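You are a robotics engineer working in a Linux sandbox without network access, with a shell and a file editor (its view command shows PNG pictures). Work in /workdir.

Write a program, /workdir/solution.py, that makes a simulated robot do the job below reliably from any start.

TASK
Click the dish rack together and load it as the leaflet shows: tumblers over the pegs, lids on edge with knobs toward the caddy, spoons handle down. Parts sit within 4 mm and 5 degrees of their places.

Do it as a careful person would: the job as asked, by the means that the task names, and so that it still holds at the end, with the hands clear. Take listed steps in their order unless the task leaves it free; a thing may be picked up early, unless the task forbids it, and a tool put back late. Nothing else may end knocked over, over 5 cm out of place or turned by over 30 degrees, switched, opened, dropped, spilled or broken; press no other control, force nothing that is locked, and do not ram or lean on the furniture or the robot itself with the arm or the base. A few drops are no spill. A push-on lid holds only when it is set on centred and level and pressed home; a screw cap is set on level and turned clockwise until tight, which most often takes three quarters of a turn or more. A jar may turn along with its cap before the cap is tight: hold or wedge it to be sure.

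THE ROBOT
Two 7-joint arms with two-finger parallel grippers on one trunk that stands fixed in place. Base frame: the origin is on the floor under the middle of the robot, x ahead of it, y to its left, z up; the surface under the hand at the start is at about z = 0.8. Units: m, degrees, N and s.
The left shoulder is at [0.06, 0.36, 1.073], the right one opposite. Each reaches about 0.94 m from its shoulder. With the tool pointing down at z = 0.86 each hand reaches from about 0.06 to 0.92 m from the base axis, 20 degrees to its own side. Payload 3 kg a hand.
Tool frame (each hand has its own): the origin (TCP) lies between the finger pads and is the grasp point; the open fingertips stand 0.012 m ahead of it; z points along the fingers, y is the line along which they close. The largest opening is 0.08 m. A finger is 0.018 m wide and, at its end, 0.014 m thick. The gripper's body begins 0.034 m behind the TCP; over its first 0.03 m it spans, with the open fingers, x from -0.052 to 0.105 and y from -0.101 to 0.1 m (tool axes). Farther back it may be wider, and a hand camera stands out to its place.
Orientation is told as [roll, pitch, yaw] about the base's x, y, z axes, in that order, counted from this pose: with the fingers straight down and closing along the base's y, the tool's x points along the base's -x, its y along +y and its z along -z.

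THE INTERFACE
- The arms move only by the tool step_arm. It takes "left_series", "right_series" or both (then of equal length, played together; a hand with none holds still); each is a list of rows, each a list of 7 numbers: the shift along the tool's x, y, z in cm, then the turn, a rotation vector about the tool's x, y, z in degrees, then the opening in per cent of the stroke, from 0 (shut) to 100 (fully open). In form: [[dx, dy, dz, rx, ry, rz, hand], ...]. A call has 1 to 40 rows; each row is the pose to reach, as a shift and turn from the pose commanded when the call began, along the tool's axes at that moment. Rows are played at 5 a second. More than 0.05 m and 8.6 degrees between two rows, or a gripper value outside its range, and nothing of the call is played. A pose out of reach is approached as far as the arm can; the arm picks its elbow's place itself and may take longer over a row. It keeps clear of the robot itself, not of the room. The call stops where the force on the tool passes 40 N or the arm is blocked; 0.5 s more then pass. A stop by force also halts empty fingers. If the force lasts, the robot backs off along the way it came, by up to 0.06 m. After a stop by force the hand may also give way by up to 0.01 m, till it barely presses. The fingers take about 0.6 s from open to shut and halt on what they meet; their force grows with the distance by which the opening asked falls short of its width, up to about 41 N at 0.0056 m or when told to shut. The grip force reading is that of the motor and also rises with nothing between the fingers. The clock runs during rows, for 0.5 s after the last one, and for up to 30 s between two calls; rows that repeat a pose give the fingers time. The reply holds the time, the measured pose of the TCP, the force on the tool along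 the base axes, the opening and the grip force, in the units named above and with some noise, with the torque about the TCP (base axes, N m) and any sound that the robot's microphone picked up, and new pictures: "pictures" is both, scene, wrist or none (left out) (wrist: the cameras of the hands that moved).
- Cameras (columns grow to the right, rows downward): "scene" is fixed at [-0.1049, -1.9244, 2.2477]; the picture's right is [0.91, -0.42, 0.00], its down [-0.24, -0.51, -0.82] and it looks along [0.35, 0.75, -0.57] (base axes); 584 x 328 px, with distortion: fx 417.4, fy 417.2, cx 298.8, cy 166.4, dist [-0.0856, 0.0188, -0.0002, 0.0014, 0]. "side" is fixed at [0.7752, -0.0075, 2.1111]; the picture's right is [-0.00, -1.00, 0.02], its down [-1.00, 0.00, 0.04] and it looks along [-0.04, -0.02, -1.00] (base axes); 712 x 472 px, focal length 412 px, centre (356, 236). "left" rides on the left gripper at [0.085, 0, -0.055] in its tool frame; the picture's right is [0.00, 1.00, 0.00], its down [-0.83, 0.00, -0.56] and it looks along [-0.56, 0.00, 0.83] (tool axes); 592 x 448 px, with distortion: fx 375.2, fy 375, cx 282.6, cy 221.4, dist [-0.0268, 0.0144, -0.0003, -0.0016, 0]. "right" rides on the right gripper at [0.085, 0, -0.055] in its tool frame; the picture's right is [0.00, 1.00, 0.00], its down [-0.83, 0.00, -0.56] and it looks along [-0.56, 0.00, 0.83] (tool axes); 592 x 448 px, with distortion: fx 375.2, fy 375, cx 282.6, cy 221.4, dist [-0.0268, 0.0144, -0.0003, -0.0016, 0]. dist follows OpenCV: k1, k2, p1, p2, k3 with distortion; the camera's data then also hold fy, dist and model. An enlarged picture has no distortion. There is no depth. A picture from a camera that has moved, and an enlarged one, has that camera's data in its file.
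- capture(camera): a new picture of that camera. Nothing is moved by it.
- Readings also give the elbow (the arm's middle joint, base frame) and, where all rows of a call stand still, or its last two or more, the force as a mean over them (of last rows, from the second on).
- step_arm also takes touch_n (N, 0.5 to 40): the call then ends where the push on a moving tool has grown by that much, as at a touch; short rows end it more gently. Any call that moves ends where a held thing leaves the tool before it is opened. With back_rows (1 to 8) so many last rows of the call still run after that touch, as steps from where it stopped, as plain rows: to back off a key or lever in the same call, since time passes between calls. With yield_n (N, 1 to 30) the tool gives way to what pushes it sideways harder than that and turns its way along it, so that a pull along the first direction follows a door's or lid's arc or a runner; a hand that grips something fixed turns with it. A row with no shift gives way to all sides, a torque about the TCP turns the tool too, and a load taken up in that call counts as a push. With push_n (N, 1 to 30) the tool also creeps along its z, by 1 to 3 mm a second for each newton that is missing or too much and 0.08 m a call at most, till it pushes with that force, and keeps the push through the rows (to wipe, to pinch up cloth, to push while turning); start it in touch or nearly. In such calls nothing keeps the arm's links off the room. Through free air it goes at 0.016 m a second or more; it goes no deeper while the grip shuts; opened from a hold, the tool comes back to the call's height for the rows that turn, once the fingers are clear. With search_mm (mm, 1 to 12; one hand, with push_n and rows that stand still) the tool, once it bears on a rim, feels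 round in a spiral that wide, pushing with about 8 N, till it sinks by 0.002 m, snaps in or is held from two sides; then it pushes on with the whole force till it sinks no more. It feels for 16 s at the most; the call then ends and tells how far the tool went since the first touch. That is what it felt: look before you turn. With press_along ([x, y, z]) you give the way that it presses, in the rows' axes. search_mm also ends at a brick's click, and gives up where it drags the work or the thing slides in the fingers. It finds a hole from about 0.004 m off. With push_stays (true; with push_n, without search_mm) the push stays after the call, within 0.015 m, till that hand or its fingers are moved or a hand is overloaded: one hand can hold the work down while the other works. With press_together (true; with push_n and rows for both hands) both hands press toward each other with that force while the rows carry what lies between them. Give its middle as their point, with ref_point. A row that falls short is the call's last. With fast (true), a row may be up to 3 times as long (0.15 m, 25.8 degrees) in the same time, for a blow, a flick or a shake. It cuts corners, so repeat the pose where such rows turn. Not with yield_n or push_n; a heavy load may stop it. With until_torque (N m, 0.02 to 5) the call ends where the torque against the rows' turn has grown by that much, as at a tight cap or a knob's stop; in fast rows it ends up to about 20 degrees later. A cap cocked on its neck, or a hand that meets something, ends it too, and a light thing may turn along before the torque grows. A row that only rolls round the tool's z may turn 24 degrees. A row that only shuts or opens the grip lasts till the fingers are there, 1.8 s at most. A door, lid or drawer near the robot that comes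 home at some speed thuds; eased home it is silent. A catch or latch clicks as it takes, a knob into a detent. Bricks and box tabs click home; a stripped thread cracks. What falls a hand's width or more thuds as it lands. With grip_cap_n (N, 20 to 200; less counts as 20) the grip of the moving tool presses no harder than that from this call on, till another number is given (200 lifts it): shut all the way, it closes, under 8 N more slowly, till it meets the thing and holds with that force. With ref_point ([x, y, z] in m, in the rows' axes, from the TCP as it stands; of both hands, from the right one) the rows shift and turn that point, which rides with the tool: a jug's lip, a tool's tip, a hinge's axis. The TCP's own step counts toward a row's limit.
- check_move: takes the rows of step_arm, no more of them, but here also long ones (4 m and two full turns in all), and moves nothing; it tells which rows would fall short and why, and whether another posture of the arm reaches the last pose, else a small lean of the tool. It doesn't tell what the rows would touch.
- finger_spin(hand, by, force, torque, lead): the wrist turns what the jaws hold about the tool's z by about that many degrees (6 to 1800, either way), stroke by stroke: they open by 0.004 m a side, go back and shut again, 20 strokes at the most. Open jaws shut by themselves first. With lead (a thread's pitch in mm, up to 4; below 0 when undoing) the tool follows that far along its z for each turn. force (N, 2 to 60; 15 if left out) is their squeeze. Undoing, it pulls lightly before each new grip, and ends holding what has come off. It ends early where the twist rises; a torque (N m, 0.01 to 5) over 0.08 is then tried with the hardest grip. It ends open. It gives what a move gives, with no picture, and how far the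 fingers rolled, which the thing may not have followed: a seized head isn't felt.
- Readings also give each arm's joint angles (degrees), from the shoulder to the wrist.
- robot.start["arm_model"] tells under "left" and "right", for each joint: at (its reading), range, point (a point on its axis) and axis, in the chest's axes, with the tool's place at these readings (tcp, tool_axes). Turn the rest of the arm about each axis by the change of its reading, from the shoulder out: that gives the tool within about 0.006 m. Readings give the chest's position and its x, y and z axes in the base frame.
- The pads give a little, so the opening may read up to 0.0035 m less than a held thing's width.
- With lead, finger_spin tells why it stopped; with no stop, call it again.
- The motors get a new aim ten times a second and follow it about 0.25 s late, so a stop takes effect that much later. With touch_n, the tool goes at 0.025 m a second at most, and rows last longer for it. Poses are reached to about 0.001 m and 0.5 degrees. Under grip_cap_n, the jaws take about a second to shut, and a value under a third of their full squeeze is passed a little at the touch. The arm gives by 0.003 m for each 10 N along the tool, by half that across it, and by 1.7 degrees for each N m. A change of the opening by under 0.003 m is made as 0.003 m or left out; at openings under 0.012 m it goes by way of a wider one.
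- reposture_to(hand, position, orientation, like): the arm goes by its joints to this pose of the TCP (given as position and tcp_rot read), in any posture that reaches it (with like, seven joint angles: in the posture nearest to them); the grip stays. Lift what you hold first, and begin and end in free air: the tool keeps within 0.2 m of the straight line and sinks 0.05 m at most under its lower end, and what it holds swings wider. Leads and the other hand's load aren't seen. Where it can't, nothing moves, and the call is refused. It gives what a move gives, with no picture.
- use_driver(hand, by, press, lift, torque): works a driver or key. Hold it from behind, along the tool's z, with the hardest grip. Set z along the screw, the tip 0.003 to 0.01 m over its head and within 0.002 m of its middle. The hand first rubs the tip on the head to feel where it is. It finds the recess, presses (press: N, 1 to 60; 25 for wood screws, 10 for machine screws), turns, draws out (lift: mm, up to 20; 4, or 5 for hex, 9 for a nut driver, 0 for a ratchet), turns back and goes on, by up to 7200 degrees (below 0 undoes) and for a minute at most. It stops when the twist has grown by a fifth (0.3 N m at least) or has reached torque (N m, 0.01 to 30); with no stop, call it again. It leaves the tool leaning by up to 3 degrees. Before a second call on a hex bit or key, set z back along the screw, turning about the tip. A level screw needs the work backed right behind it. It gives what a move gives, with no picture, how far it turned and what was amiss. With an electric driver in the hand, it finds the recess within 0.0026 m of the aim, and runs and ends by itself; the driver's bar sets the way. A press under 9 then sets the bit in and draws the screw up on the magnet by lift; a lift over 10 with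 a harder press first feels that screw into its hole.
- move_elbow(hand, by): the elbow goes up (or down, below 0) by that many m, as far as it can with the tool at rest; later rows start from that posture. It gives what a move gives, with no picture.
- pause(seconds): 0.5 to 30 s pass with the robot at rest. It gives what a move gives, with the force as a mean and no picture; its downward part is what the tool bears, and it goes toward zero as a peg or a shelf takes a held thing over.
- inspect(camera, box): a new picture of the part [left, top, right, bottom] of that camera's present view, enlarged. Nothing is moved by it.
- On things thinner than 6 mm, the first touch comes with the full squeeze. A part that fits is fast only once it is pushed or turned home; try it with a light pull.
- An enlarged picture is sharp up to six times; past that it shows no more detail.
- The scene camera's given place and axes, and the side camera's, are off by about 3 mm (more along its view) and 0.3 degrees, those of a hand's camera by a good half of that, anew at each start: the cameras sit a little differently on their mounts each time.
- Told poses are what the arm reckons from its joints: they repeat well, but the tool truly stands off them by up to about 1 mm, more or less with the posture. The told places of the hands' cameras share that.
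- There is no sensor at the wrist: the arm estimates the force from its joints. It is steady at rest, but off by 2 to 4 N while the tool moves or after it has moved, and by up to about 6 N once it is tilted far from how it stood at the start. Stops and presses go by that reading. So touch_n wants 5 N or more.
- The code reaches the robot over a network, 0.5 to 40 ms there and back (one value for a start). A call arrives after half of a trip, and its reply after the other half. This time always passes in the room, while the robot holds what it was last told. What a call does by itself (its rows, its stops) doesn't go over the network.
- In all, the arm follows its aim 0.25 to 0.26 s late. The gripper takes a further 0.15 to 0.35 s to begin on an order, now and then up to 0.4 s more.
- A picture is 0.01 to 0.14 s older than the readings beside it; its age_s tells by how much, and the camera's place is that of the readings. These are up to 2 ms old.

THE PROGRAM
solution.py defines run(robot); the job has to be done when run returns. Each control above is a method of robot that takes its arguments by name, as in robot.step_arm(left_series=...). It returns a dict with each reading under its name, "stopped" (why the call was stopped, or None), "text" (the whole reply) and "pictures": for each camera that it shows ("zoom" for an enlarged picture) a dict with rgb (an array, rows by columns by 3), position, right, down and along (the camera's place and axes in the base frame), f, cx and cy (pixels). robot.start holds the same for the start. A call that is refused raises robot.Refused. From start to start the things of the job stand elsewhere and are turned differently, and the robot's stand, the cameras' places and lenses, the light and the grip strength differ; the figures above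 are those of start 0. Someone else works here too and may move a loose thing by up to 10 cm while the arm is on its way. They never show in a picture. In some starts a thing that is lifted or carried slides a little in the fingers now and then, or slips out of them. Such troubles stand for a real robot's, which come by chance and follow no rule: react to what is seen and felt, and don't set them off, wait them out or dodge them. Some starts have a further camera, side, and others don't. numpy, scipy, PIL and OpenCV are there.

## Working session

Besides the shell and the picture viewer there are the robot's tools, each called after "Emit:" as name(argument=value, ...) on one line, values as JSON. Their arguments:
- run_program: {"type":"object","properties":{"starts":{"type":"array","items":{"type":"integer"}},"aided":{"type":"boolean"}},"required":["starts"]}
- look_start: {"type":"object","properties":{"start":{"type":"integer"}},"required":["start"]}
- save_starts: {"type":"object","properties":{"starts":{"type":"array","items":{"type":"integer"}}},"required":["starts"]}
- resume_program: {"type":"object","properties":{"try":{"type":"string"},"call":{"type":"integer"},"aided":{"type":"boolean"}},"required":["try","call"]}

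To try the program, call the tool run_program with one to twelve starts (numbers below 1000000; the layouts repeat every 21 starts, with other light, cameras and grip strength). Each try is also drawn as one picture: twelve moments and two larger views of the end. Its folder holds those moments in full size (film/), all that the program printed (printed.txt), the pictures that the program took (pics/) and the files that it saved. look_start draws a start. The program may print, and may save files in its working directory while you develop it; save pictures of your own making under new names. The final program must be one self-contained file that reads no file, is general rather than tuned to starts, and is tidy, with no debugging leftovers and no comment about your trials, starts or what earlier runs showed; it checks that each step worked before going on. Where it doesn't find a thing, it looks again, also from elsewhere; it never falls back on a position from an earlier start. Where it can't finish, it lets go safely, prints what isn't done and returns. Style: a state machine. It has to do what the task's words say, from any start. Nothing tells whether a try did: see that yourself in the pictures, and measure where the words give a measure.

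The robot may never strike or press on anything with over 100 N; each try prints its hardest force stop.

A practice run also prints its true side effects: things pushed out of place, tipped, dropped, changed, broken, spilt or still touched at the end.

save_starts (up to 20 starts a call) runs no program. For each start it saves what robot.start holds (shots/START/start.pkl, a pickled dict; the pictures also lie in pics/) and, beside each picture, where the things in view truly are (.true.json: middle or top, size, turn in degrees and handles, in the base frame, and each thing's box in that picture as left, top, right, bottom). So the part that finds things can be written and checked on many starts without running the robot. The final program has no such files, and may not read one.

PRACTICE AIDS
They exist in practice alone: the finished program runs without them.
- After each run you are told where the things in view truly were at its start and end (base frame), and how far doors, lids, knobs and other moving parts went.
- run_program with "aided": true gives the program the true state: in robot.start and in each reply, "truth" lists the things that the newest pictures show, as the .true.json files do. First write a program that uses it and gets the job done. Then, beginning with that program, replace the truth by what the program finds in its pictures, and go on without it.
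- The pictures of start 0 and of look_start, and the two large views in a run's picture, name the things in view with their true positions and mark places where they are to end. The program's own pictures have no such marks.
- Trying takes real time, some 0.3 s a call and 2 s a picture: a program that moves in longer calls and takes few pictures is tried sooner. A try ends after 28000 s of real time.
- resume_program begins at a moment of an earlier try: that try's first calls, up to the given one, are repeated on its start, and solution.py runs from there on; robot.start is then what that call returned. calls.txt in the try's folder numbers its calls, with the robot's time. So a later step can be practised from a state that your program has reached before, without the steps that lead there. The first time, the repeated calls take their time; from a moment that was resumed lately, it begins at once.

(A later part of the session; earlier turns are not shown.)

```bash
cd /workdir && wc -l src/*.py && cat src/50_job.py
```

```text
   106 src/00_head.py
    72 src/10_shapes.py
   329 src/15_parts.py
   533 src/20_vision.py
    99 src/30_kin.py
   327 src/40_arm.py
   598 src/50_job.py
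  2064 total


# ---------------------------------------------------------------- choosing moves

DETOUR_COST, HANDOVER_COST = 1.5, 4
HANDS_APART = 0.012


@dataclass
class Move:
    """Which arm takes a thing with which grip, where it leaves it, and the other arm's move if that takes it over."""
    cost: float
    arm: Arm
    thing: Thing
    grip: Grip
    start: np.ndarray = None
    take: Visit = None
    end: np.ndarray = None
    leave: Visit = None
    onward: "Move" = None

    @property
    def last(self):
        return self.onward.last if self.onward else self


def best(options):
    return min(filter(None, options), key=lambda move: move.cost, default=None)


def first(options):
    return next(filter(None, options), None)


def moves(arm, thing, grips, starts, ends):
    """The cheapest move of one arm to each end that it can reach."""
    found = []
    take_cost, takes = arm.visits(thing, grips, starts)
    usable = np.flatnonzero(np.isfinite(take_cost).any(1))
    if not len(usable):
        return found
    leave_cost, leaves = arm.visits(thing, [grips[g] for g in usable], ends)
    for e in np.flatnonzero(np.isfinite(leave_cost).any(0)):
        found.append(min((Move(take_cost[g, s] + leave_cost[k, e]
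                               + (np.abs(takes[g, s].q_loaded - leaves[k, e].q_loaded).max() / 100) ** 2,
                               arm, thing, grips[g], starts[s], takes[g, s], ends[e], leaves[k, e])
                          for k, g in enumerate(usable) if np.isfinite(leave_cost[k, e])
                          for s in np.flatnonzero(np.isfinite(take_cost[g]))), key=lambda move: move.cost))
    return found


def cheapest(cell, thing, grips, goals, handicap=None):
    """The best move of either arm that brings the thing to one of the goals, or None."""
    starts, ends = thing.kind.alike([thing.T]), thing.kind.alike(goals)
    found = [move for arm in cell.arms for move in moves(arm, thing, grips, starts, ends)]
    for move in found:
        move.cost += handicap(move.end) if handicap else 0
    return best(found)


def halts(arm, thing, grips, places):
    """For each grip that serves the thing at one of the places, a move that begins and ends there; cheapest first."""
    places = thing.kind.alike(places)
    costs, visits = arm.visits(thing, grips, places)
    found = [Move(costs[g, p], arm, thing, grips[g], places[p], visits[g, p], places[p], visits[g, p])
             for g, p in enumerate(costs.argmin(1)) if np.isfinite(costs[g, p])]
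    return sorted(found, key=lambda move: move.cost)


def parking(cell, thing):
    """Free places on the table, the roomiest and nearest to both arms first."""
    places = np.array([pose(x, y, TABLE, rz=yaw) @ rest.T for x in np.arange(0.46, 1.0, 0.025)
                       for y in np.arange(-0.28, 0.45, 0.025) for rest in thing.kind.rests
                       for yaw in range(0, rest.yaws[-1] + 1, 30)])
    room = np.concatenate([cell.room(thing, some) for some in np.array_split(places, 60)])
    order = np.argsort(norm(places[:, :2, 3] - (0.62, 0.1), axis=1) - 10 * room)
    return places[order[room[order] > 0.012]]


def by_way_of_table(cell, thing, goals):
    """The first of two moves that bring a thing to a goal by setting it down in between, with the cost of both."""
    kind = thing.kind
    grips = [*kind.grips, *(kind.spares if thing.fallen else ())]
    there, onward = ([found for arm in cell.arms if (found := halts(arm, thing, *end))]
                     for end in ((grips, [thing.T]), (kind.grips, goals)))
    if not (there and onward and kind.steady):
        return None

    def costs(options, places):
        total = np.vstack([found[0].arm.visits(thing, [move.grip for move in found], kind.alike(places))[0]
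                           + [[move.cost] for move in found] for found in options])
        return total.reshape(len(total), len(places), -1).min((0, 2))

    places, batch = parking(cell, thing), 4000 // (len(kind.grips) * len(kind.twins))
    least, place = np.inf, None
    for k in range(0, min(len(places), 40 * batch), batch):
        if least < 5 + k / batch:
            break
        some = places[k:k + batch]
        total = costs(there, some)
        if np.isfinite(total).any():
            total[np.isfinite(total)] += costs(onward, some[np.isfinite(total)])
        if total.min() < least:
            least, place = total.min(), some[total.argmin()]
    move = None if place is None else cheapest(cell, thing, grips, [place])
    return move and replace(move, cost=least + DETOUR_COST)


def meeting(giving, taking, twin):
    """Join a move of one arm to a move of the other in free air, where the thing counts as turned by twin."""
    rng, thing, cell = np.random.default_rng(0), giving.thing, giving.arm.cell
    tools = np.array([giving.grip.T, twin @ taking.grip.T])
    aims = [(0.3, -2 * move.arm.chain.shoulder[1], -0.6) for move in (giving, taking)]
    spots = rng.uniform((0.52, -0.25, 0.96), (0.72, 0.3, 1.26), (300, 3))
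    spots = spots[cell.gaps(spots[:, None], 0.09, [thing]) > 0.03][:48]
    places = np.array([pose(*spot) for spot in spots])
    for place in places:
        aimed = Rotation.align_vectors(unit(rng.normal(aims, 0.4)), rng.normal(tools[:, :3, 2], 0.01))
        place[:3, :3] = aimed[0].as_matrix()
    places = places @ pose(*-thing.kind.solid.middle)
    total, visits = 8 * (spots[:, 2] - TABLE) + 30 * np.maximum(0.62 - spots[:, 0], 0), []
    for move, T in zip((giving, taking), tools):
        cost, found = move.arm.holds(thing, move.grip, places @ T)
        total, visits = total + move.cost + cost, [*visits, found]
    for k in np.argsort(total)[:np.isfinite(total).sum()]:
        links, radii = giving.arm.body(visits[0][k].q_loaded)
        others, sizes = taking.arm.body(visits[1][k].q_loaded)
        gaps = cdist(links[0], others[0]) - radii[:, None] - sizes
        if min(gaps[len(HAND):].min(), gaps[:, len(HAND):].min()) > 0.03:
            return replace(giving, cost=total[k] + HANDOVER_COST, end=places[k], leave=visits[0][k],
                           onward=replace(taking, start=places[k] @ twin, take=visits[1][k]))
    return None


def relays(givings, takings):
    """Moves that begin as one of givings and go on, in the other hand, as one of takings."""
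    def swept(grip, twin):
        centres, radii = hand_balls(np.array([twin @ grip.T @ pose(z=-back) for back in (0, 0.04)]), grip.opening)
        return centres.reshape(-1, 3), np.tile(radii, 2)

    pairs = []
    for giving, taking in itertools.product(givings, takings):
        own, radii = swept(giving.grip, pose())
        gap, turn = max(((cdist(own, swept(taking.grip, pose(rz=turn))[0]) - radii[:, None] - radii).min(), turn)
                        for turn in giving.thing.kind.twins)
        if gap > HANDS_APART:
            pairs.append((giving.cost + taking.cost + 0.03 / gap, giving, taking, pose(rz=turn)))
    return list(filter(None, (meeting(*pair) for _, *pair in sorted(pairs, key=lambda pair: pair[0])[:20])))


def by_way_of_hand(cell, thing, goals):
    """The first of the moves that bring a thing to a goal by passing it to the other hand, and back if need be."""
    grips = [*thing.kind.grips, *thing.kind.spares]
    firsts = {arm: halts(arm, thing, grips, [thing.T])[:10] for arm in cell.arms}
    lasts = {arm: halts(arm, thing, thing.kind.grips, goals)[:3] for arm in cell.arms}
    once = best(move for arm in cell.arms for move in relays(firsts[arm], lasts[arm.other]))
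    return once or best(move for arm in cell.arms if firsts[arm] for move in relays(
        firsts[arm], relays([Move(grip.cost, arm.other, thing, grip) for grip in grips], lasts[arm][:1])))


def rack_places(cell, base):
    """Where the base can stand so that the arms reach every seat, and a handicap for such a pose."""
    def handicap(T):
        return (((T[0, 3] - 0.76) / 0.02) ** 2 + ((T[1, 3] + 0.1) / 0.06) ** 2 + (wrap(heading(T), 180) / 8) ** 2
                + 4 * math.exp(-cell.room(base, T[None])[0] / 0.012))

    places = np.array([pose(x, y, TABLE, rz=yaw) for x in np.arange(0.73, 0.805, 0.01)
                       for y in np.arange(-0.22, 0.01, 0.01) for yaw in range(-12, 13, 4)])
    places = places[cell.room(base, places) > 0.004]
    if not len(places):
        raise Trouble("there is no room for the rack")
    return sorted(places, key=handicap)[:12], handicap


# ---------------------------------------------------------------- the job

SURVEY = {
    "left": [((0.50, 0.38), 0.46, 0, 72, 0), ((0.86, 0.33), 0.50, 10, 60, 180), ((0.83, 0.08), 0.50, -25, 58, 0),
             ((0.52, 0.02), 0.44, -80, 68, 0), ((0.56, 0.20), 0.46, 0, 86, 0), ((0.68, 0.36), 0.44, 35, 66, 60)],
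    "right": [((0.52, -0.62), 0.46, 0, 72, 0), ((0.80, -0.55), 0.48, -10, 60, 180), ((0.83, -0.18), 0.50, 25, 58, 0),
              ((0.52, -0.15), 0.44, 80, 68, 0), ((0.56, -0.40), 0.46, 0, 86, 0), ((0.62, -0.60), 0.44, -60, 66, 0)],
}
SEARCH_ORDER = (BASE, BASKET, SMALL_LID, LARGE_LID, SPOON, CADDY, PANEL, TUMBLER)
STANDING_SLACK = (0.004, 0.004, 0.0005, 0.3, 0.3, 3)
HELD_SLACK = (0.003, 0.0012, 0.003, 1, 5, 1)
PASSED_SLACK = (0.004, 0.003, 0.004, 3, 6, 3)
RACK_SLACK = (0.003, 0.003, 0.0012, 0.2, 0.2, 0.8)
SEATED_SLACK = (0.002, 0.002, 0.001, 2, 2, 2)
GROPES = np.array([(0, 0, 0), (0, 0, 0), (0, 1.5, 0), (0, -1.5, 0), (1.5, 0, 0), (-1.5, 0, 0)]) / 1000
MOST_ATTEMPTS, MOST_SURVEYS, MOST_TROUBLES = 7, 16, 20


class Job:
    """The state machine: each state is a method that returns the next one, or None at the end."""

    def __init__(self, robot):
        self.cell = Cell(robot)
        self.seats = leaflet()
        self.move = self.entry = self.last_seen = None
        self.parks = self.in_doubt = False
        self.surveys = self.troubles = self.jams = 0

    def run(self):
        state = self.survey
        while state:
            try:
                state = state()
            except (Trouble, self.cell.robot.Refused) as trouble:
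                print(f"{state.__name__}: {trouble}")
                self.troubles += 1
                state = self.recover if self.troubles < MOST_TROUBLES else self.finish
                if self.troubles > MOST_TROUBLES + 2:
                    break
        undone = [seat.name for seat in self.seats if not seat.thing]
        print("Not done: " + ", ".join(undone) if undone else "The rack is clicked together and loaded.")

    # -- states

    def survey(self):
        """Look over the table with both hands and find the parts whose places aren't known."""
        cell, views = self.cell, self.tour()
        if not self.surveys:
            balance(views, cell.arms)
            calibrate(views, cell.arms)
        if self.rack:
            frame = [thing for thing in self.rack if thing.kind in (BASE, PANEL, BASKET)]
            match, = fit(views, [Guess(frame, LYING_SLACK)], cell.things, reach=0.016)
            if match.support > 0.4:
                self.shift_rack(match.move)
        doubted = [thing for kind in SEARCH_ORDER for thing in self.loose(kind) if self.in_doubt]
        self.surveys, self.in_doubt = self.surveys + 1, False
        scan = Scan(views, [thing for thing in cell.things if thing not in doubted])
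        cell.things = scan.known
        scan.confirm(doubted)
        if not self.find(MAT):
            scan.find_furnishings()
        for kind in SEARCH_ORDER:
            scan.find(kind, self.missing(kind))
        if self.seat.carrier and self.missing(self.seat.kind):
            self.search_seat(scan)
        for kind in SEARCH_ORDER if self.last_seen is not None else ():
            for fall in kind.falls:
                for _ in range(self.missing(kind)):
                    if not scan.find_fallen(kind, fall, self.last_seen):
                        break
        panels = [panel.T for panel in self.loose(PANEL)]
        if len(panels) == 2 and not self.find(HOLDER) and apart(*panels)[0] < 0.08:
            cell.things.append(Thing(HOLDER, pose(*sum(panels)[:2, 3] / 2, TABLE, rz=heading(panels[0]))))
        complete = self.find(MAT) and not any(self.missing(kind) for kind in SEARCH_ORDER)
        return self.choose if complete or self.surveys % 3 == 0 else self.survey

    def choose(self):
        """Plan a move that brings a thing to the next empty seat, or nearer to it."""
        cell, seat = self.cell, self.seat
        self.move, self.jams = None, 0
        if seat is None or seat.attempts >= MOST_ATTEMPTS or self.surveys > MOST_SURVEYS:
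            return self.finish
        loose = self.loose(seat.kind)
        if self.in_doubt or not loose:
            return self.survey
        seat.attempts += 1
        if seat.carrier:
            base = self.rack[0].T
            self.shift_rack(pose(*base[:2, 3], TABLE, rz=heading(base)) @ inv(base))
            goals, handicap = [seat.T @ entry for entry in seat.entries], seat.handicap
        else:
            goals, handicap = rack_places(cell, loose[0])
        loose.sort(key=lambda thing: (self.turn(thing), norm(thing.middle - goals[0][:3, 3])))
        for _, things in itertools.groupby(loose, self.turn):
            things = [thing for thing in things if not self.in_the_way(thing, goals[0])]
            direct = first(cheapest(cell, thing, seat.kind.grips, goals, handicap) for thing in things)
            awkward = not direct or seat.carrier and direct.cost > 6.5
            detour = first(best(way(cell, thing, goals) for way in (by_way_of_table, by_way_of_hand)[:1 + thing.fallen])
                           for thing in things[:1 if direct else None] if awkward)
            self.move = best([direct, detour])
            if self.move:
                break
        else:
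            raise Trouble(f"no arm can bring a {seat.kind.name} to its seat")
        self.parks = self.move is detour
        self.entry = seat.carrier and inv(seat.T) @ self.move.last.end
        return self.approach

    def approach(self):
        """Close in on the thing, checking on the way that it is still there."""
        move, arm, thing = self.move, self.move.arm, self.move.thing
        thing.T = move.start
        arm.other.travel(arm.other.home)
        if arm.opening < 0.08:
            arm.set_jaws(0.08)
        arm.travel(move.take.q_empty)
        self.locate(STANDING_SLACK)
        arm.opening, catch = move.take.grip.opening, move.take.grip.T
        stopped = arm.line(shifted(thing.T @ catch, 0.35 * move.take.way), pace=0.03)["stopped"]
        if not stopped:
            match = settle([arm.look()], thing, self.cell.things, STANDING_SLACK)
            if match.support < 0.25:
                raise Trouble(f"the {thing.kind.name} is no longer where it was")
            thing.T = move.start = match.move @ thing.T
            stopped = arm.line(thing.T @ catch, touch_n=10)["stopped"]
        if stopped and apart(arm.T, thing.T @ catch)[0] > 0.004:
            raise Trouble(f"the hand met something on its way to the {thing.kind.name}")
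        return self.grasp

    def grasp(self):
        """Shut the jaws and lift the thing."""
        move, arm, thing = self.move, self.move.arm, self.move.thing
        arm.set_jaws(0.0)
        held, excess = inv(arm.T) @ thing.T, arm.width - move.grip.width
        if move.take.heave.any():
            arm.nudge(move.take.heave, pace=0.012)
            held, excess = inv(move.grip.T), min(arm.width - move.grip.width, 0)
        if abs(excess) > 0.0035:
            raise Trouble(f"the jaws missed the {thing.kind.name}")
        arm.load, arm.held, arm.grip = thing, held, move.grip
        for height, pace in ((0.01, 0.01), (thing.kind.lift - 0.01, 0.03)):
            if arm.nudge((0, 0, height), pace=pace)["stopped"]:
                raise Trouble(f"the {thing.kind.name} didn't come up")
        return self.carry

    def carry(self):
        """Take the thing to the hover over its new place."""
        self.move.arm.travel(self.move.leave.q_loaded)
        return self.hand_over if self.move.onward else self.align if self.bound_for_rack else self.set_down

    def hand_over(self):
        """Let the other hand take the thing, then open the first one and take it away."""
        move, onward, thing = self.move, self.move.onward, self.move.thing
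        giver, taker, twin = move.arm, onward.arm, inv(move.end) @ onward.start
        self.post_watcher(thing.middle)
        self.measure([giver.look(), taker.look()], PASSED_SLACK)
        taker.travel(onward.take.q_empty)
        taker.opening = onward.grip.opening
        for back, options in ((0.35 * thing.kind.hover, {}), (0, {"touch_n": 10})):
            self.measure([taker.look(), giver.look()], PASSED_SLACK)
            contact = thing.T @ twin @ onward.grip.T @ pose(z=-back)
            if taker.line(contact, pace=0.02, **options)["stopped"] and apart(taker.T, contact)[0] > 0.004:
                raise Trouble(f"the hand met something on its way to the {thing.kind.name}")
        taker.set_jaws(0.0)
        if abs(taker.width - onward.grip.width) > 0.0035:
            raise Trouble(f"the jaws missed the {thing.kind.name}")
        giver.load, taker.load, taker.held, taker.grip = None, thing, inv(taker.T) @ thing.T @ twin, onward.grip
        self.move, self.parks = onward, bool(onward.onward)
        giver.set_jaws(move.grip.opening)
        giver.line(giver.T @ pose(z=-thing.kind.hover), pace=0.025)
        giver.set_jaws(0.08)
        giver.travel(giver.home)
        return self.carry

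    def set_down(self):
        """Stand the thing on the table."""
        move, arm = self.move, self.move.arm
        try:
            self.measure([arm.look()])
        except Trouble:
            if not self.in_doubt:
                raise
        landing = shifted(move.end @ move.leave.grip.T, move.leave.heave) @ inv(move.grip.T) @ inv(arm.held)
        arm.line(raised(landing, 0.025), pace=0.02)
        arm.line(raised(landing, -0.004), pace=0.003, touch_n=7)
        arm.load, move.thing.T = None, move.end
        return self.release

    def align(self):
        """Bring the thing just over its seat, measuring both with the cameras of the two hands."""
        arm, load = self.move.arm, self.move.thing
        skin = carry(load.T, load.kind.solid.skin)
        near = np.vstack([carry(thing.T, thing.kind.solid.skin) for thing in self.landmarks()])
        self.post_watcher((load.middle + carry(self.move.end, load.kind.solid.middle)) / 2,
                          near[np.argsort(cdist(near, skin).min(1))[:40]])
        for _ in range(2):
            self.measure([arm.look(), arm.other.look()])
            if not arm.fits(self.goal @ inv(arm.held)):
                raise Trouble(f"the {load.kind.name} has slid too far in the fingers")
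            arm.line(raised(self.goal, load.kind.depth + 0.011) @ inv(arm.held), pace=0.02)
        return self.insert

    def insert(self):
        """Lower the thing into its seat; a panel is pressed till it clicks."""
        arm, seat = self.move.arm, self.seat
        reply = arm.line(self.goal @ inv(arm.held), touch_n=8)
        short = arm.load.T[2, 3] - self.goal[2, 3]
        if short > 0.01:
            if self.jams + 1 == len(GROPES):
                raise Trouble(f"the {seat.kind.name} doesn't go into its seat")
            self.jams += 1
            arm.nudge((0, 0, seat.kind.lift - short), pace=0.02)
            return self.align
        if seat.kind is PANEL:
            pushes = (arm.nudge((0, 0, -0.002), hold=1) for _ in range(16))
            seat.clicked = any("snap" in reply["text"] for reply in itertools.chain([reply], pushes))
            arm.nudge((0, 0, 0.0003 * max(arm.read("force")[2], 0)))
        arm.load, self.move.thing.T = None, seat.T
        return self.release

    def release(self):
        """Let go and draw the hand back."""
        move, arm = self.move, self.move.arm
        arm.set_jaws(move.leave.grip.opening)
        if move.leave.heave.any():
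            arm.nudge(-move.leave.heave, pace=0.012)
        arm.nudge(move.leave.way, pace=0.025)
        arm.set_jaws(0.08)
        return self.choose if self.in_doubt else self.check

    def check(self):
        """See where the thing has come to rest, and count the seat as filled if it is there."""
        arm, seat, thing = self.move.arm, self.seat, self.move.thing
        if self.bound_for_rack:
            self.match([arm.look(), arm.other.look()], [seat.T @ lean for lean in seat.leans],
                       STANDING_SLACK if seat.kind is TUMBLER else SEATED_SLACK)
            if seat.takes(thing):
                seat.thing = thing
        else:
            self.locate(LYING_SLACK)
            if not self.parks:
                seat.thing, thing.T = thing, thing.T @ pose(rz=180 * (thing.T[0, 0] < 0))
        return self.choose

    def recover(self):
        """Back the hand out of what went wrong; what it still holds goes back to where it stood, or to a free place."""
        self.in_doubt = True
        if self.move:
            move, arm = self.move, self.move.arm
            self.last_seen = move.thing.middle[:2]
            if self.seat.clicked:
                self.seat.thing, move.thing.T, arm.load = move.thing, self.seat.T, None
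            if arm.load:
                if move.onward:
                    arm.other.set_jaws(move.onward.grip.opening)
                    arm.other.back_out(0.06)
                arm.back_out(arm.load.kind.lift)
                arm.other.travel(arm.other.home)
                free = parking(self.cell, move.thing)[:60] if Thing(move.thing.kind, move.start).fallen else ()
                spot = len(free) and first(halts(arm, move.thing, [move.grip], free)) or move
                self.move, self.parks = replace(move, end=spot.start, leave=spot.take, onward=None), True
                return self.carry
            arm.set_jaws(max(move.take.grip.opening, arm.opening))
            arm.back_out(0.1)
        return self.choose

    def finish(self):
        """Lower what is still held till it rests, let go, and take both hands away."""
        for arm in sorted(self.cell.arms, key=lambda arm: arm.T[2, 3]):
            if arm.load:
                for _ in range(4):
                    if arm.nudge((0, 0, -0.15), touch_n=7)["stopped"]:
                        break
                arm.load = None
                arm.set_jaws(self.move.grip.opening)
                arm.back_out(0.1)
            arm.travel(arm.home)

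    # -- helpers of the states

    @property
    def seat(self):
        """The first empty seat."""
        return next((seat for seat in self.seats if not seat.thing), None)

    @property
    def rack(self):
        return [seat.thing for seat in self.seats if seat.thing]

    @property
    def bound_for_rack(self):
        return self.seat.carrier and not self.parks

    @property
    def goal(self):
        """Where the load is to go; after a jam, a little to one side."""
        return shifted(self.seat.T @ self.entry, GROPES[self.jams])

    def find(self, kind):
        return [thing for thing in self.cell.things if thing.kind is kind]

    def loose(self, kind):
        return [thing for thing in self.find(kind) if thing not in self.rack]

    def missing(self, kind):
        return sum(seat.kind is kind for seat in self.seats) - len(self.find(kind))

    def turn(self, thing):
        """A fallen thing comes last, when it has most room round it, but first if it lies in or by the rack."""
        return thing.fallen * (-1 if set(self.cell.touching(thing, 0.03)) & set(self.rack) else 1)

    def in_the_way(self, thing, goal):
        """Whether another loose thing lies where this one is to go."""
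        there = set(self.cell.touching(Thing(thing.kind, goal))) - {thing, *self.rack}
        return any(other.fallen for other in there if other.kind.grips)

    def shift_rack(self, move):
        for thing in self.rack:
            thing.T = move @ thing.T

    def landmarks(self):
        """The things by which the seat is told."""
        further = {TUMBLER: PANEL, BASKET: PANEL, SPOON: BASKET}.get(self.seat.kind)
        return [self.seat.carrier.thing] + [thing for thing in self.rack if thing.kind is further]

    def tour(self):
        """Pictures of the whole table, taken from above all that may stand on it."""
        cell, seat, known = self.cell, self.seat, self.cell.things
        for arm in sorted(cell.arms, key=lambda arm: arm.T[2, 3]):
            arm.travel(arm.home)
        cell.things = [Thing(UNSEEN, pose(z=TABLE)), *self.rack, *([Thing(seat.kind, seat.T)] if seat.carrier else [])]
        try:
            return [view for arm in cell.arms for view in self.sweep(arm)]
        finally:
            cell.things = known

    def sweep(self, arm):
        """One hand's pictures of its half of the table and of where a thing was lost, from new sides each time."""
        arm.set_jaws(0.08)
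        swing = (0, 25, -25)[self.surveys % 3]
        closer = [] if self.last_seen is None else [(self.last_seen, 0.4, azimuth, 68, 0) for azimuth in (-50, 50)]
        for spot, distance, azimuth, elevation, roll in SURVEY[arm.side] + closer:
            stances = [(distance + more, azimuth + swing, elevation, roll + turn, abs(turn) / 30 + 10 * more)
                       for turn in (0, -30, 30, -60, 60) for more in (0, 0.06, 0.12)]
            q = arm.viewpoint((*spot, ground(self.rack, np.array(spot)) if spot is self.last_seen else TABLE), stances)
            if q is not None:
                arm.travel(q)
                yield arm.look()
        arm.travel(arm.home)

    def search_seat(self, scan):
        """A thing that doesn't stand on the table may have ended in the seat after all."""
        seat = self.seat
        things = [Thing(seat.kind, seat.T @ lean) for lean in seat.leans]
        matches = [fit(scan.views, [Guess([thing], ASLANT_SLACK)], scan.known, reach=0.01)[0] for thing in things]
        thing, match = max(zip(things, matches), key=lambda pair: pair[1].support)
        if match.support > 0.75 * seat.kind.proof:
            thing.T = match.move @ thing.T
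            scan.explain(thing)
            if seat.takes(thing):
                seat.thing = thing

    def post_watcher(self, target, points=()):
        """Send the free hand to where it sees the thing of the move, and these points, from another side."""
        arm, thing = self.move.arm, self.move.thing
        skin = carry(thing.T, thing.kind.solid.skin)
        points = np.array([*points, *skin[::max(len(skin) // 40, 1)]]) + (0, 0, 0.003)
        reach = 0.3 + norm(thing.kind.solid.high - thing.kind.solid.low) / 4
        stances = np.array([(reach + more, azimuth, elevation, 0, 6 * more) for more in (0, 0.1)
                            for azimuth in range(-120, 121, 20) for elevation in (20, 35, 50)], float)
        rays = np.array([pose(ry=90 + elevation, rz=azimuth)[:3, 2] for _, azimuth, elevation, _, _ in stances])
        own = unit(target - (arm.T @ CAMERA)[:3, 3])
        stances[:, 4] += 2 * (rays @ own) ** 2 - 10 * arm.sight(target - stances[:, :1] * rays, points)
        q = arm.other.viewpoint(target, stances)
        if q is not None:
            arm.other.travel(q)

    def locate(self, slack):
        """Find the thing of the move anew from the hand over it and, if that leaves a doubt, from the other hand."""
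        arm, thing = self.move.arm, self.move.thing
        views = [arm.look()]
        match = settle(views, thing, self.cell.things, slack)
        if match.support > 0.2 and match.weakest < 0.33:
            self.post_watcher(thing.middle)
            match = settle(views + [arm.other.look()], thing, self.cell.things, slack, views[0])
            arm.other.travel(arm.other.home)
        if match.weakest < 0.22:
            raise Trouble(f"the {thing.kind.name} is no longer where it was")
        thing.T = match.move @ thing.T

    def match(self, views, poses, slack, frame=None):
        """Fit the thing of the move, trying these poses in turn, and with it the rack if it is bound there."""
        thing, tries = self.move.thing, []
        others = [other for other in self.cell.things if other is not thing]
        rack = [Guess(self.landmarks(), RACK_SLACK)] if self.bound_for_rack else []

        def attempt(T):
            found, *marks = fit(views, [Guess([Thing(thing.kind, T)], slack, frame), *rack], others, views[0])
            T = found.move @ T
            merit = found.support + sum(mark.support for mark in marks) / 3 - apart(poses[0], T)[1] / 100
            tries.append((-merit, len(tries), T, found.support, marks))
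            return found.support > 0.8

        if not any(attempt(T) for T in poses):
            attempt(min(tries)[2])
        *_, T, support, marks = min(tries)
        if support < 0.3:
            raise Trouble(f"the {thing.kind.name} isn't seen where it should be")
        thing.T = T
        for mark in marks:
            if mark.support < 0.28:
                raise Trouble("the rack is no longer where it was")
            self.shift_rack(mark.move)

    def measure(self, views, slack=HELD_SLACK):
        """Find how the load sits in the hand, however it has slid."""
        arm = self.move.arm
        self.match(views, [arm.T @ pose(ry=slide) @ arm.held for slide in (0, -5, 5, -10, 10)], slack, arm.T)
        arm.held = inv(arm.T) @ arm.load.T


def run(robot):
    Job(robot).run()
```

```bash
cd /workdir && cat src/00_head.py src/10_shapes.py src/15_parts.py
```

```text
"""Click the dish rack together and load it in the order of its leaflet.

A state machine (class Job) runs the steps. Things are found in the pictures of the two hand
cameras by matching outlines of known parts; grips and paths are chosen against a model of the arms
and of what stands on the table. Units: m, degrees, N. Poses are 4 x 4 matrices in the base frame.
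"""
import functools
import itertools
import math
from dataclasses import dataclass, replace

import cv2
import numpy as np
from numpy.linalg import inv, norm
from scipy.linalg import eigvalsh
from scipy.ndimage import map_coordinates
from scipy.sparse.csgraph import dijkstra
from scipy.spatial import ConvexHull
from scipy.spatial.distance import cdist
from scipy.spatial.transform import Rotation

TABLE, TABLE_FRONT, TABLE_LEFT, TABLE_RIGHT = 0.8, 0.42, 0.5, -0.74
LEFT_WALL, BACK_WALL = 0.64, 1.17
FINGERTIP = 0.012


class Trouble(Exception):
    """A step can't go on as planned."""


# ---------------------------------------------------------------- geometry

def pose(x=0.0, y=0.0, z=0.0, rx=0.0, ry=0.0, rz=0.0):
    """A shift and turns about the fixed x, y and z axes, in that order."""
    T = np.eye(4)
    T[:3, :3] = Rotation.from_euler("xyz", [rx, ry, rz], degrees=True).as_matrix()
    T[:3, 3] = x, y, z
    return T


def twist(step):
    """The pose of a six-vector, or of each of a stack: a shift and a rotation vector in radians."""
    T = np.tile(np.eye(4), (*step.shape[:-1], 1, 1))
    T[..., :3, :3] = Rotation.from_rotvec(step[..., 3:]).as_matrix()
    T[..., :3, 3] = step[..., :3]
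    return T


def untwist(T):
    return np.r_[T[:3, 3], Rotation.from_matrix(T[:3, :3]).as_rotvec()]


def carry(T, points):
    """Points moved by a pose, or by each of a stack of poses."""
    shift = T[:3, 3] if T.ndim == 2 else T[..., None, :3, 3]
    return np.asarray(points, float) @ T[..., :3, :3].swapaxes(-1, -2) + shift


def shifted(T, offset):
    out = T.copy()
    out[..., :3, 3] += offset
    return out


def raised(T, height):
    return shifted(T, (0.0, 0.0, height))


def apart(A, B):
    """Distance and angle between two poses."""
    step = untwist(inv(A) @ B)
    return float(norm(step[:3])), math.degrees(norm(step[3:]))


def unit(v):
    v = np.asarray(v, float)
    return v / (norm(v, axis=-1, keepdims=True) + 1e-12)


def angle(a, b):
    return math.degrees(math.acos(np.clip(unit(a) @ unit(b), -1.0, 1.0)))


def wrap(degrees, period=360.0):
    return (degrees + period / 2) % period - period / 2


def heading(T):
    return math.degrees(math.atan2(T[1, 0], T[0, 0]))


def roll_pitch_yaw(T):
    """A tool pose's orientation as the robot counts it."""
    R = T @ pose(ry=180)
    yaw = heading(R)
    R = pose(rz=-yaw) @ R
    return [math.degrees(math.atan2(-R[1, 2], R[1, 1])), math.degrees(math.atan2(-R[2, 0], R[0, 0])), yaw]


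def lean(T):
    return angle(T[:3, 2], (0, 0, 1))


def tool(point, azimuth=0.0, tilt=0.0, flipped=False):
    """The TCP at a point, fingers down but swung by tilt toward the azimuth; the camera trails unless flipped."""
    return pose(*point, ry=-tilt, rz=azimuth) @ pose(ry=180, rz=180 if flipped else 0)


# ---------------------------------------------------------------- shapes: unions of convex pieces

def block(x, y, z, bevel=0.0):
    """Corners of a box from its ranges in mm; a single number stands for the range from minus to plus it."""
    spans = np.array([(-s, s) if np.isscalar(s) else s for s in (x, y, z)], float)
    cuts = [np.eye(3)[k] == 0 for k in range(3)] if bevel else [np.zeros(3)]
    return np.vstack([list(itertools.product(*(spans + np.outer(cut, (bevel, -bevel))))) for cut in cuts]) / 1000


def lathe(profile, x=0.0, y=0.0, sides=32):
    """A convex turned piece from (radius, height) pairs in mm."""
    a = np.arange(sides) * 2 * math.pi / sides
    return np.vstack([np.c_[x + r * np.cos(a), y + r * np.sin(a), np.full(sides, z)] for r, z in profile]) / 1000


def hollow(profile, wall, sides=12):
    """A turned cup, open at the first of its (radius, height) pairs, as its bottom and the staves of its wall."""
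    rings = lathe([(r - inset, z) for r, z in profile[:2] for inset in (0, wall)], sides=sides).reshape(4, sides, 3)
    return [lathe(profile[1:], sides=sides)] + [rings[:, [k - 1, k]].reshape(-1, 3) for k in range(sides)]


def slabs(profile, half):
    """An upright plate from (half width, height) pairs in mm, as a stack of convex slabs."""
    return [np.array([(s * w, t * half, z) for w, z in pair for s in (-1, 1) for t in (-1, 1)]) / 1000
            for pair in zip(profile, profile[1:]) if pair[1][1] > pair[0][1]]


def wire(path, radius):
    """A round wire along a path in mm, as a chain of rods."""
    path = np.array(path, float)
    a = np.arange(12)[:, None] * math.pi / 6
    along = unit(np.gradient(path, axis=0))
    u = unit(np.cross(along, (0, 1, 0)))
    rings = [p + radius * (np.cos(a) * s + np.sin(a) * np.cross(t, s)) for p, t, s in zip(path, along, u)]
    return [np.vstack(pair) / 1000 for pair in zip(rings, rings[1:])]


class Solid:
    """A body to keep clear of; skin holds points all over its surface."""

    def __init__(self, pieces, grain=0.012):
        self.pieces = pieces
        hulls = [ConvexHull(piece) for piece in pieces]
        planes = [np.unique(hull.equations.round(4), axis=0) for hull in hulls]
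        self.starts = np.cumsum([0] + [len(p) for p in planes[:-1]])
        self.planes = np.vstack(planes).T.astype(np.float32)
        self.corners = np.vstack(pieces)
        self.low, self.high = self.corners.min(0), self.corners.max(0)
        self.middle = (self.low + self.high) / 2
        shares = np.array([(a, b, 24 - a - b) for a in range(25) for b in range(25 - a)]) / 24
        skin = np.vstack([(shares @ hull.points[hull.simplices]).reshape(-1, 3) for hull in hulls])
        skin = skin[np.argsort(-norm(skin - self.middle, axis=1))]
        self.skin = skin[np.unique(np.floor(skin / grain), axis=0, return_index=True)[1]]

    def distance(self, points, within):
        """A lower bound of the points' distances, tight where it is less than within."""
        out = np.maximum(self.low - points, points - self.high).max(-1)
        near = out < within
        sides = points[near].astype(np.float32) @ self.planes[:3] + self.planes[3]
        out[near] = np.maximum.reduceat(sides, self.starts, axis=1).min(1)
        return out

    def hides(self, eye, points):
        """Which points lie behind the body, seen from the eye."""
        here = eye.astype(np.float32) @ self.planes[:3] + self.planes[3]
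        rise = points.astype(np.float32) @ self.planes[:3] + self.planes[3] - here + 1e-9
        crossing = -here / rise
        enter = np.maximum.reduceat(np.where(rise < 0, crossing, 0), self.starts, axis=1)
        leave = np.minimum.reduceat(np.where(rise > 0, crossing, 1), self.starts, axis=1)
        return (np.maximum(enter, 0) < np.minimum(leave, 0.995)).any(1)


# ---------------------------------------------------------------- the parts

@dataclass(frozen=True)
class Stuff:
    """A material: its ranges of the three tones, and the mix of red, green and blue that falls across its edge."""
    ranges: tuple
    edge: tuple = None

    def likeness(self, tones):
        low, high = np.array(self.ranges, np.float32).T
        return np.clip(0.5 + np.minimum(tones - low, high - tones) / (0.35, 0.14, 0.14), 0, 1).min(-1)


PALE = Stuff(((-0.2, 9), (0.18, 0.75), (-9, 0.3)), (0, 0, 1))
BLACK = Stuff(((-9, -0.65), (0.1, 0.8), (-9, 0.3)), (-0.33, -0.33, -0.33))
STEEL = Stuff(((-0.55, 9), (0.15, 0.75), (-9, 0.3)))
RED = Stuff(((-9, 9), (-9, 0), (0.55, 9)), (1, -1, 0))
BLUE = Stuff(((-9, 9), (0.75, 9), (-9, 0)), (-1, 0, 1))
MIRROR = Stuff(())


@dataclass
class Grip:
    """A tool pose in the thing's frame, the width it closes on, the opening to come with, and a handicap.

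    An edge that lies too low to be taken squarely is taken by one of the grip's scoops: the jaws shut on it aslant,
    and as the hand goes on by the scoop's heave, the thing swings up about its far side into the square grip.
    """
    T: np.ndarray
    width: float
    opening: float
    cost: float = 0.0
    scoops: list = ()
    heave: tuple = (0.0, 0.0, 0.0)


@dataclass(eq=False)
class Rest:
    """A way to lie on the table: the pose over a point of it and the turns to look for.

    A fall may have marks and a proof of its own; if it has no turns, it is looked for in any pose.
    """
    T: np.ndarray
    yaws: tuple = ()
    marks: list = ()
    proof: float = 0.65


@dataclass(eq=False)
class Kind:
    """A type of thing.

    Marks are its visible pieces by stuff, and the screen is what of itself may hide them. It is first looked for in
    its rests and, once dropped, as it looks in its falls. Its grips bring it to its seat; spare grips only serve to
    pass it to the other hand. Unless steady, it stands only in a holder. Turned about its z by any of twins it is the
    same. Proof is the share of its contour that the pictures must bear out. It sinks into its seat by depth; the empty
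    hand waits hover away from it.
    """
    name: str
    solid: Solid
    marks: list = ()
    rests: list = ()
    grips: list = ()
    twins: tuple = (0, 180)
    proof: float = 0.5
    depth: float = 0.0
    hover: float = 0.1
    screen: Solid = None
    falls: list = (Rest(pose()),)
    spares: list = ()
    steady: bool = True

    @property
    def lift(self):
        return max(self.depth + 0.035, 0.05)

    def distinct(self, poses):
        """The poses but those in which it lies much as in an earlier one."""
        kept, corners = [], self.solid.skin[::5]
        for T in poses:
            if not kept or norm(carry(self.alike(kept), corners) - carry(T, corners), axis=2).max(1).min() > 0.02:
                kept.append(T)
        return kept

    def alike(self, places):
        """The poses, for each of these, in which it fills the same room."""
        return (np.array(places)[:, None] @ np.array([pose(rz=turn) for turn in self.twins])).reshape(-1, 4, 4)


@dataclass(eq=False)
class Thing:
    kind: Kind
    T: np.ndarray

    @property
    def middle(self):
        return carry(self.T, self.kind.solid.middle)

    @property
    def foot(self):
        return np.r_[self.middle[:2], carry(self.T, self.kind.solid.corners)[:, 2].min()]

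    @property
    def fallen(self):
        """Whether it lies otherwise than in one of its rests on the table."""
        upright = any(angle(self.T[2, :3], rest.T[2, :3]) < 8 for rest in self.kind.rests)
        return not upright or self.foot[2] > TABLE + 0.011

    @property
    def screens(self):
        return [Thing(Kind("screen", self.kind.screen), self.T)] if self.kind.screen else []

    def hides(self, eye, points):
        T = inv(self.T)
        return self.kind.solid.hides(carry(T, eye), carry(T, points))

    def touches(self, other, within):
        return other.kind.solid.distance(carry(inv(other.T) @ self.T, self.kind.solid.skin), within).min() < within

    def doubles(self, other):
        """Whether it would stand inside the other, or fill much the same room as another of its kind."""
        solid, T = other.kind.solid, inv(other.T) @ self.T
        if other.kind is not self.kind:
            return solid.distance(carry(T, [self.kind.solid.middle]), 0.01)[0] < -0.004
        boxed = np.abs(carry(T, solid.skin) - solid.middle) < (solid.high - solid.low) / 2 + 0.004
        return boxed.all(1).mean() > 0.2


def pinches(point, azimuth, tilts, width, opening, cost=0.0, rise=0.0):
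    """Grips at a point in mm that close across the azimuth and lean along it, with the camera on either side."""
    return [Grip(raised(tool(np.array(point) / 1000, azimuth, tilt, flipped), rise * abs(math.sin(math.radians(tilt)))),
                 width / 1000, opening / 1000, cost + (tilt / 50) ** 2) for tilt in tilts for flipped in (False, True)]


def edge_grips(pieces, edges, across, thickness, bite, cost=2.0):
    """Grips over a thin edge, for pairs of a point on it and the way in; the fingers reach past it by bite (mm)."""
    grips, width = [], thickness / 1000
    for (point, inward), side in itertools.product(edges, (-1, 1)):
        T = pose(*np.divide(point, 1000))
        T[:3, 2], T[:3, 0] = unit(inward), unit(np.cross(across, inward)) * side
        T[:3, 1] = np.cross(T[:3, 2], T[:3, 0])
        square, corners = T @ pose(z=bite / 1000 - FINGERTIP), carry(inv(T), np.vstack(pieces))
        grips.append(Grip(square, width, width + 0.016, cost, []))
        for skew in (-65, -55, -42, -25, 25, 42, 55, 65):
            low, turn = np.sign(skew) * side, pose(rx=-skew * side)
            gape = bite / 1000 * math.tan(math.radians(abs(skew))) + width / math.cos(math.radians(skew))
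            catch = T @ pose(y=low * width / 2) @ turn @ pose(0, -low * gape / 2, bite / 1000 - FINGERTIP)
            pivot = T @ pose(*corners[np.argmax(low * corners @ turn[1, :3])])
            heave = (pivot @ turn @ inv(pivot) @ square - catch)[:3, 3]
            if gape < 0.071:
                grips[-1].scoops.append(Grip(catch, gape, gape + 0.009, cost + (skew / 30) ** 2, (), heave))
    return grips


def tray(x, y, floor, top, side, end):
    """A floor and four walls, of which side and end are the thicknesses."""
    walls = ([(sorted((s * x, s * (x - side))), y) for s in (-1, 1)]
             + [(x, sorted((s * y, s * (y - end)))) for s in (-1, 1)])
    return [block(x, y, floor)] + [block(*wall, (floor[0], top), min(side, end) / 4) for wall in walls]


def rounded(x, y, radius, profile):
    """A box with rounded corners from (inset, height) pairs in mm."""
    return np.vstack([lathe([(radius - inset, z) for inset, z in profile], sx * (x - radius), sy * (y - radius), 16)
                      for sx in (-1, 1) for sy in (-1, 1)])


def lid(name, radius):
    def shape(sides):
        dome = [(radius - 2, 0), (radius, 2), (radius, 3.8), (0.85 * radius, 6), (0.7 * radius, 8),
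                (0.4 * radius, 11.6), (10, 13.5)]
        return [lathe(profile, sides=sides) for profile in (dome, [(10.7, 13.5), (8.6, 17.4)], [(8.6, 17.4), (8.6, 22)],
                                                            [(8.6, 21), (13.1, 24.7), (13.1, 36.2), (10, 38)])]

    grips = [Grip(tool((-0.004, 0, 0.029), 0, tilt), 0.026, 0.046, ((tilt - 34) / 10) ** 2)
             for tilt in (26, 30, 33, 35)]
    return Kind(name, Solid(shape(16)), [(shape(48), STEEL), (shape(32)[1:], BLACK)], [Rest(pose(), (0,))], grips,
                ROUND, proof=0.65, depth=0.036, screen=Solid([lathe([(radius - 4, 1), (radius - 4, 2.5)])], 1),
                falls=[Rest(pose(), (), [(shape(48), STEEL), (shape(32)[1:], Stuff((), BLACK.edge))])],
                spares=edge_grips(shape(16), [((radius, 0, 2.5), (-1, 0, 0.06))], (0.06, 0, 1), 5, 14))


ROUND = tuple(range(0, 360, 15))
HALF_TURN, FULL_TURN = tuple(range(0, 180, 3)), tuple(range(0, 360, 4))
PEGS = [(x, y) for x in (48, -48) for y in (100, 0, -100)]
PEG = [(19.2, 14), (12.3, 53.6), (8.3, 58.8)]
PANEL_EDGE = [(80, -18), (80, 0), (100, 0), (100, 12), (96, 18), (88, 31), (85, 39), (84, 46), (84, 64), (85, 71),
              (88, 79), (96, 92), (100, 98), (100, 110), (60, 110), (60, 121), (57, 124)]
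PANEL_HOLDS = [((x, 0, z), (dx, 0, dz)) for x, z, dx, dz in (
    (45, 124, 0, -1), (45, 124, -1, -2), (45, 124, 1, -2), (0, -18, 0, 1), (60, -18, 0, 1),
    (60, -18, -1, 2), (60, -18, 1, 2), (84, 55, -1, 0), (85, 60, -2, -1), (85, 50, -2, 1), (96, 108, -1, -1),
    (98, 102, -2, -1), (88, 110, -1, -3), (96, 2, -1, 1), (98, 8, -2, 1))]
CADDY_HOLDS = [((x, 0, z), (dx, 0, dz)) for x, z, dx, dz in (
    (0, 0, 0, 1), (60, 0, 0, 1), (60, 85, 0, -1), (102.5, 42, -1, 0), (96, 78, -1, -1), (96, 7, -1, 1))]
LID_SLOTS = (146, 76, 6, -64)
HOOP = [(24, 19), (27.5, 60.5), (29.5, 64.4), (33.3, 67.1), (43.5, 67.1), (47.4, 64.2), (48.9, 60.6), (54.1, 19)]
HOOPS = [rod for y in LID_SLOTS for side in (-1, 1) for foot, flare in ((8.2, 0), (-6, -7.5))
         for rod in wire([(side * x, y + foot + flare * (z - 19) / 48, z) for x, z in HOOP], 2.4)]
CUP, CUP_FOOT = [(28.8, 0), (22, 78), (20, 80)], [(22.2, 76.5), (22.1, 77.7), (19.5, 80)]
CRATE = block(102.5, 18.5, (0, 85))
BOWL = carry(pose(0, 0.002, 0.1355, rx=90), lathe([(22.5, -0.5), (22.5, 1), (12, 5)]) * (15.5 / 22.5, 1, 1))
WEDGE = np.array([(x, y, z) for x, z in ((-8, 0), (117, 310), (217, 0)) for y in (-500, 8)]) / 1000
SWINGS = (-30, -15, 0, 15, 30)

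BASE = Kind("base", Solid(tray(110, 180, (0, 14), 30, 5, 21) + [lathe(PEG, x, y, 8) for x, y in PEGS], 0.025),
            [([lathe(PEG, x, y, 16) for x, y in PEGS], PALE),
             ([rounded(110, 180, 12, [(2, 7.5), (0, 9.5), (0, 28.3), (2, 30.3)])], BLACK)],
            [Rest(pose(), HALF_TURN)], pinches((107.5, 0, 28), 90, SWINGS, 5, 24, rise=0.009), proof=0.65)
PANEL = Kind("panel", Solid(slabs(PANEL_EDGE, 5), 0.02), [(slabs(PANEL_EDGE, 4.5), PALE)],
             [Rest(pose(z=0.024), HALF_TURN)], pinches((0, 0, 114), 0, SWINGS, 10, 34)
             + edge_grips(slabs(PANEL_EDGE, 5), [((0, 0, 124), (0, 0, -1))], (0, 1, 0), 10, 16),
             depth=0.018, falls=[Rest(pose(0, 0.053, 0.005, rx=90))],
             spares=[grip for bite, cost in ((16, 2), (10, 8))
                     for grip in edge_grips(slabs(PANEL_EDGE, 5), PANEL_HOLDS, (0, 1, 0), 10, bite, cost)],
             steady=False)
HOLDER = Kind("panel holder", Solid([block(90, 55, (0, 21))]))
BASKET = Kind("basket", Solid(tray(110, 180, (0, 19), 75, 7, 6) + [block(105, (-135, -131), (19, 69))]
                              + [block(sorted((s * 22, s * 56)), (y - 16, y + 11), (19, 70))
                                 for s in (-1, 1) for y in LID_SLOTS], 0.025),
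              [(HOOPS, PALE),
               ([rounded(109.7, 179.7, 10, [(2, z), (0, z + 2), (0, z + 6), (2, z + 8)]) for z in (14, 67)]
                + [rounded(108, 178, 10, [(0, 16), (0, 70)]), block(67, (162, 177), (0, 14)),
                   block(67, (-177, -162), (0, 14))], BLACK)],
              [Rest(pose(), HALF_TURN), Rest(pose(rz=180), HALF_TURN)],
              [grip for x in (-107, 107) for y in (0, -35, 35)
               for grip in pinches((x, y, 60), 90, SWINGS, 5, 30, cost=abs(y) / 10, rise=0.008)], (0,),
              proof=0.72, depth=0.016, screen=Solid(tray(103, 173, (0, 1), 72, 1, 1)[1:], 1))
TUMBLER = Kind("tumbler", Solid(hollow(CUP, 2.5)), [([lathe(CUP)], MIRROR), ([lathe(CUP_FOOT)], STEEL)],
               [Rest(pose(), (0,))],
               pinches((0, 0, 67), 0, (0, 12, 24, 36), 46, 74) + pinches((0, 0, 64), 0, (50, 64), 47, 74, cost=2),
               ROUND, depth=0.045, screen=Solid([lathe([(27, 1), (20.5, 76)], sides=12)], 1),
               falls=[Rest(pose(-0.04, 0, 0.0287, ry=95), (), [([lathe(CUP)], STEEL), ([lathe(CUP_FOOT)], MIRROR)],
                           proof=0.42),
                      Rest(pose(z=0.014), (0,), proof=0.55)],
               spares=[replace(grip, cost=2) for z, tilts in ((28, (65, 90, 115)), (14, (140, 160, 180)))
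                       for grip in pinches((0, 0, z), 0, tilts, 57.6 - 0.175 * z, 74)]
               + edge_grips([lathe(CUP)], [((27.5, 0, 0), (-0.087, 0, 1))], (1, 0, 0.087), 2.5, 16, cost=10))
LARGE_LID, SMALL_LID = lid("large lid", 75), lid("small lid", 60)
CADDY = Kind("caddy", Solid([block(102.5, sorted((s * 13, s * 18.5)), (0, 85)) for s in (-1, 1)]
                            + [block((max(x - 7, -102.5), min(x + 7, 102.5)), 13, (0, 85))
                               for x in range(-100, 101, 40)], 0.015),
             [([CRATE], PALE)], [Rest(pose(), HALF_TURN)],
             pinches((20, 0, 82), 90, (-12, 0, 12), 14, 22) + pinches((60, 0, 82), 90, (-12, 0, 12), 14, 22, cost=0.3)
             + pinches((0, 0, 74), 0, SWINGS, 37, 62) + pinches((-60, 0, 76), 0, (30, 45), 37, 56, cost=3),
             proof=0.8, depth=0.056, screen=Solid([block(102, 18, (0.5, 84.5))], 1),
             falls=[Rest(pose(0, 0.042, 0.0185, rx=90), (), [
                 ([CRATE], PALE), ([block((x - 13, x + 13), 13, (83.9, 84.1)) for x in range(-80, 81, 40)], MIRROR)])],
             spares=edge_grips([CRATE], [((x, 15.75, 85), (0, 0, -1)) for x in range(-80, 81, 40)], (0, 1, 0), 5.5, 13)
             + edge_grips([CRATE], CADDY_HOLDS, (0, 1, 0), 37, 18))
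SPOON = Kind("spoon", Solid([block(6.5, 5, (0, 92)), block(3, 2, (92, 113)), block(15.5, 4, (113, 158), 3)], 0.01),
             [([block(6.4, 4.7, (0, 92), 1.9)], RED), ([BOWL], STEEL)], [Rest(pose(0, 0.079, 0.005, rx=90), FULL_TURN)],
             [Grip(pose(0, y, z, rx=90 - tilt) @ pose(rz=turn), 0.012, 0.03, (0.088 - z) * 20) for turn in (-90, 90)
              for y, z, tilt in ((0.009, 0.088, 0), (0.009, 0.05, 0), (0.012, 0.05, 30), (0.012, 0.025, 30),
                                 (0.012, 0.07, -30))],
             (0,), depth=0.08, hover=0.055, falls=[Rest(pose(0, 0.079, 0.005, rx=90), proof=0.55)])
MAT = Kind("mat", Solid([block(260, 190, (0, 4))], 0.05))
STAND = Kind("leaflet on its stand", Solid([WEDGE], 0.05), [([WEDGE], STEEL)])
UNSEEN = Kind("unseen things", Solid([block((380, 1200), (-900, 640), (0, 160)),
                                      block((950, 1200), (-900, -100), (0, 320))], 0.3))


@dataclass(eq=False)
class Seat:
    """A place in the leaflet: a pose on the thing in another seat.

    Counted from it, entries are the poses that the hand may aim for and leans those that a thing may settle in.
    Play is how far off it may end; a panel is in once it has clicked.
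    """
    name: str
    kind: Kind
    carrier: "Seat" = None
    offset: np.ndarray = None
    entries: list = ()
    play: tuple = (0.0035, 4.0)
    leans: tuple = (pose(),)
    thing: Thing = None
    attempts: int = 0
    clicked: bool = False

    @property
    def T(self):
        return self.carrier.thing.T @ self.offset

    def miss(self, thing):
        """How far the thing's middle is from its place, and by how much it is turned."""
        turn = angle(thing.T[:3, 2], self.T[:3, 2]) if self.kind.twins is ROUND else apart(thing.T, self.T)[1]
        return norm(thing.middle - carry(self.T, self.kind.solid.middle)), turn

    def handicap(self, T):
        """A thing that may go in under any turn is best set as the leaflet draws it."""
        return apart(T, self.T)[1] / 8 if len(self.entries) > 1 else 0.0

    def takes(self, thing):
        return self.clicked if self.kind is PANEL else (np.array(self.miss(thing)) < self.play).all()


def lid_seat(number, basket):
    """A lid stands on two rails. It is set down with its foot well forward, so that it settles nearly upright."""
    kind, height = (LARGE_LID, 0.0985) if number < 3 else (SMALL_LID, 0.0813)
    foot = height - 0.031
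    entry = pose(0, -foot - 0.001, 0.0013, rx=-1.5) @ pose(y=foot)
    leans = [pose(0, -foot, ahead, rx=turn) @ pose(y=foot) for ahead, turn in ((0, 3), (-0.005, 10), (0.001, -7))]
    leans += [pose(side, 0.006) @ leans[0] for side in (-0.038, 0.038)]
    return Seat(f"lid {number}", kind, basket, pose(0, LID_SLOTS[number - 1] / 1000, height, rx=90), [entry],
                (0.014, 14.0), leans)


def spoon_seat(number, caddy):
    leans = [pose(rx=rx, ry=ry)
             for rx, ry in ((0, 0), (6, 0), (-6, 0), (0, 5), (0, -5), (7, 6), (7, -6), (-7, 6), (-7, -6))]
    entries = [pose(z=z, rz=turn) for z, turn in ((0.006, 0), (0.006, -10), (0.006, -20), (0.018, -21), (0.018, -34))]
    return Seat(f"spoon {number}", SPOON, caddy, pose(0.12 - 0.04 * number, 0, 0.005, rz=180), entries, (0.018, 45.0),
                leans)


def leaflet():
    """The seats in the order in which they are filled. The caddy's bay is at the basket's -y end."""
    home = [pose(z=-0.003)]
    base = Seat("base", BASE)
    basket = Seat("basket", BASKET, base, pose(z=0.142), home)
    caddy = Seat("caddy", CADDY, basket, pose(0, -0.155, 0.019), home)
    return [base,
            *(Seat(f"end panel {n}", PANEL, base, pose(0, y, 0.032), home) for n, y in enumerate((0.168, -0.168), 1)),
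            *(Seat(f"tumbler {n}", TUMBLER, base, pose(x / 1000, y / 1000, 0.014), home)
              for n, (x, y) in enumerate(PEGS, 1)),
            basket, *(lid_seat(n, basket) for n in range(1, 5)),
            caddy, *(spoon_seat(n, caddy) for n in range(1, 6))]
```

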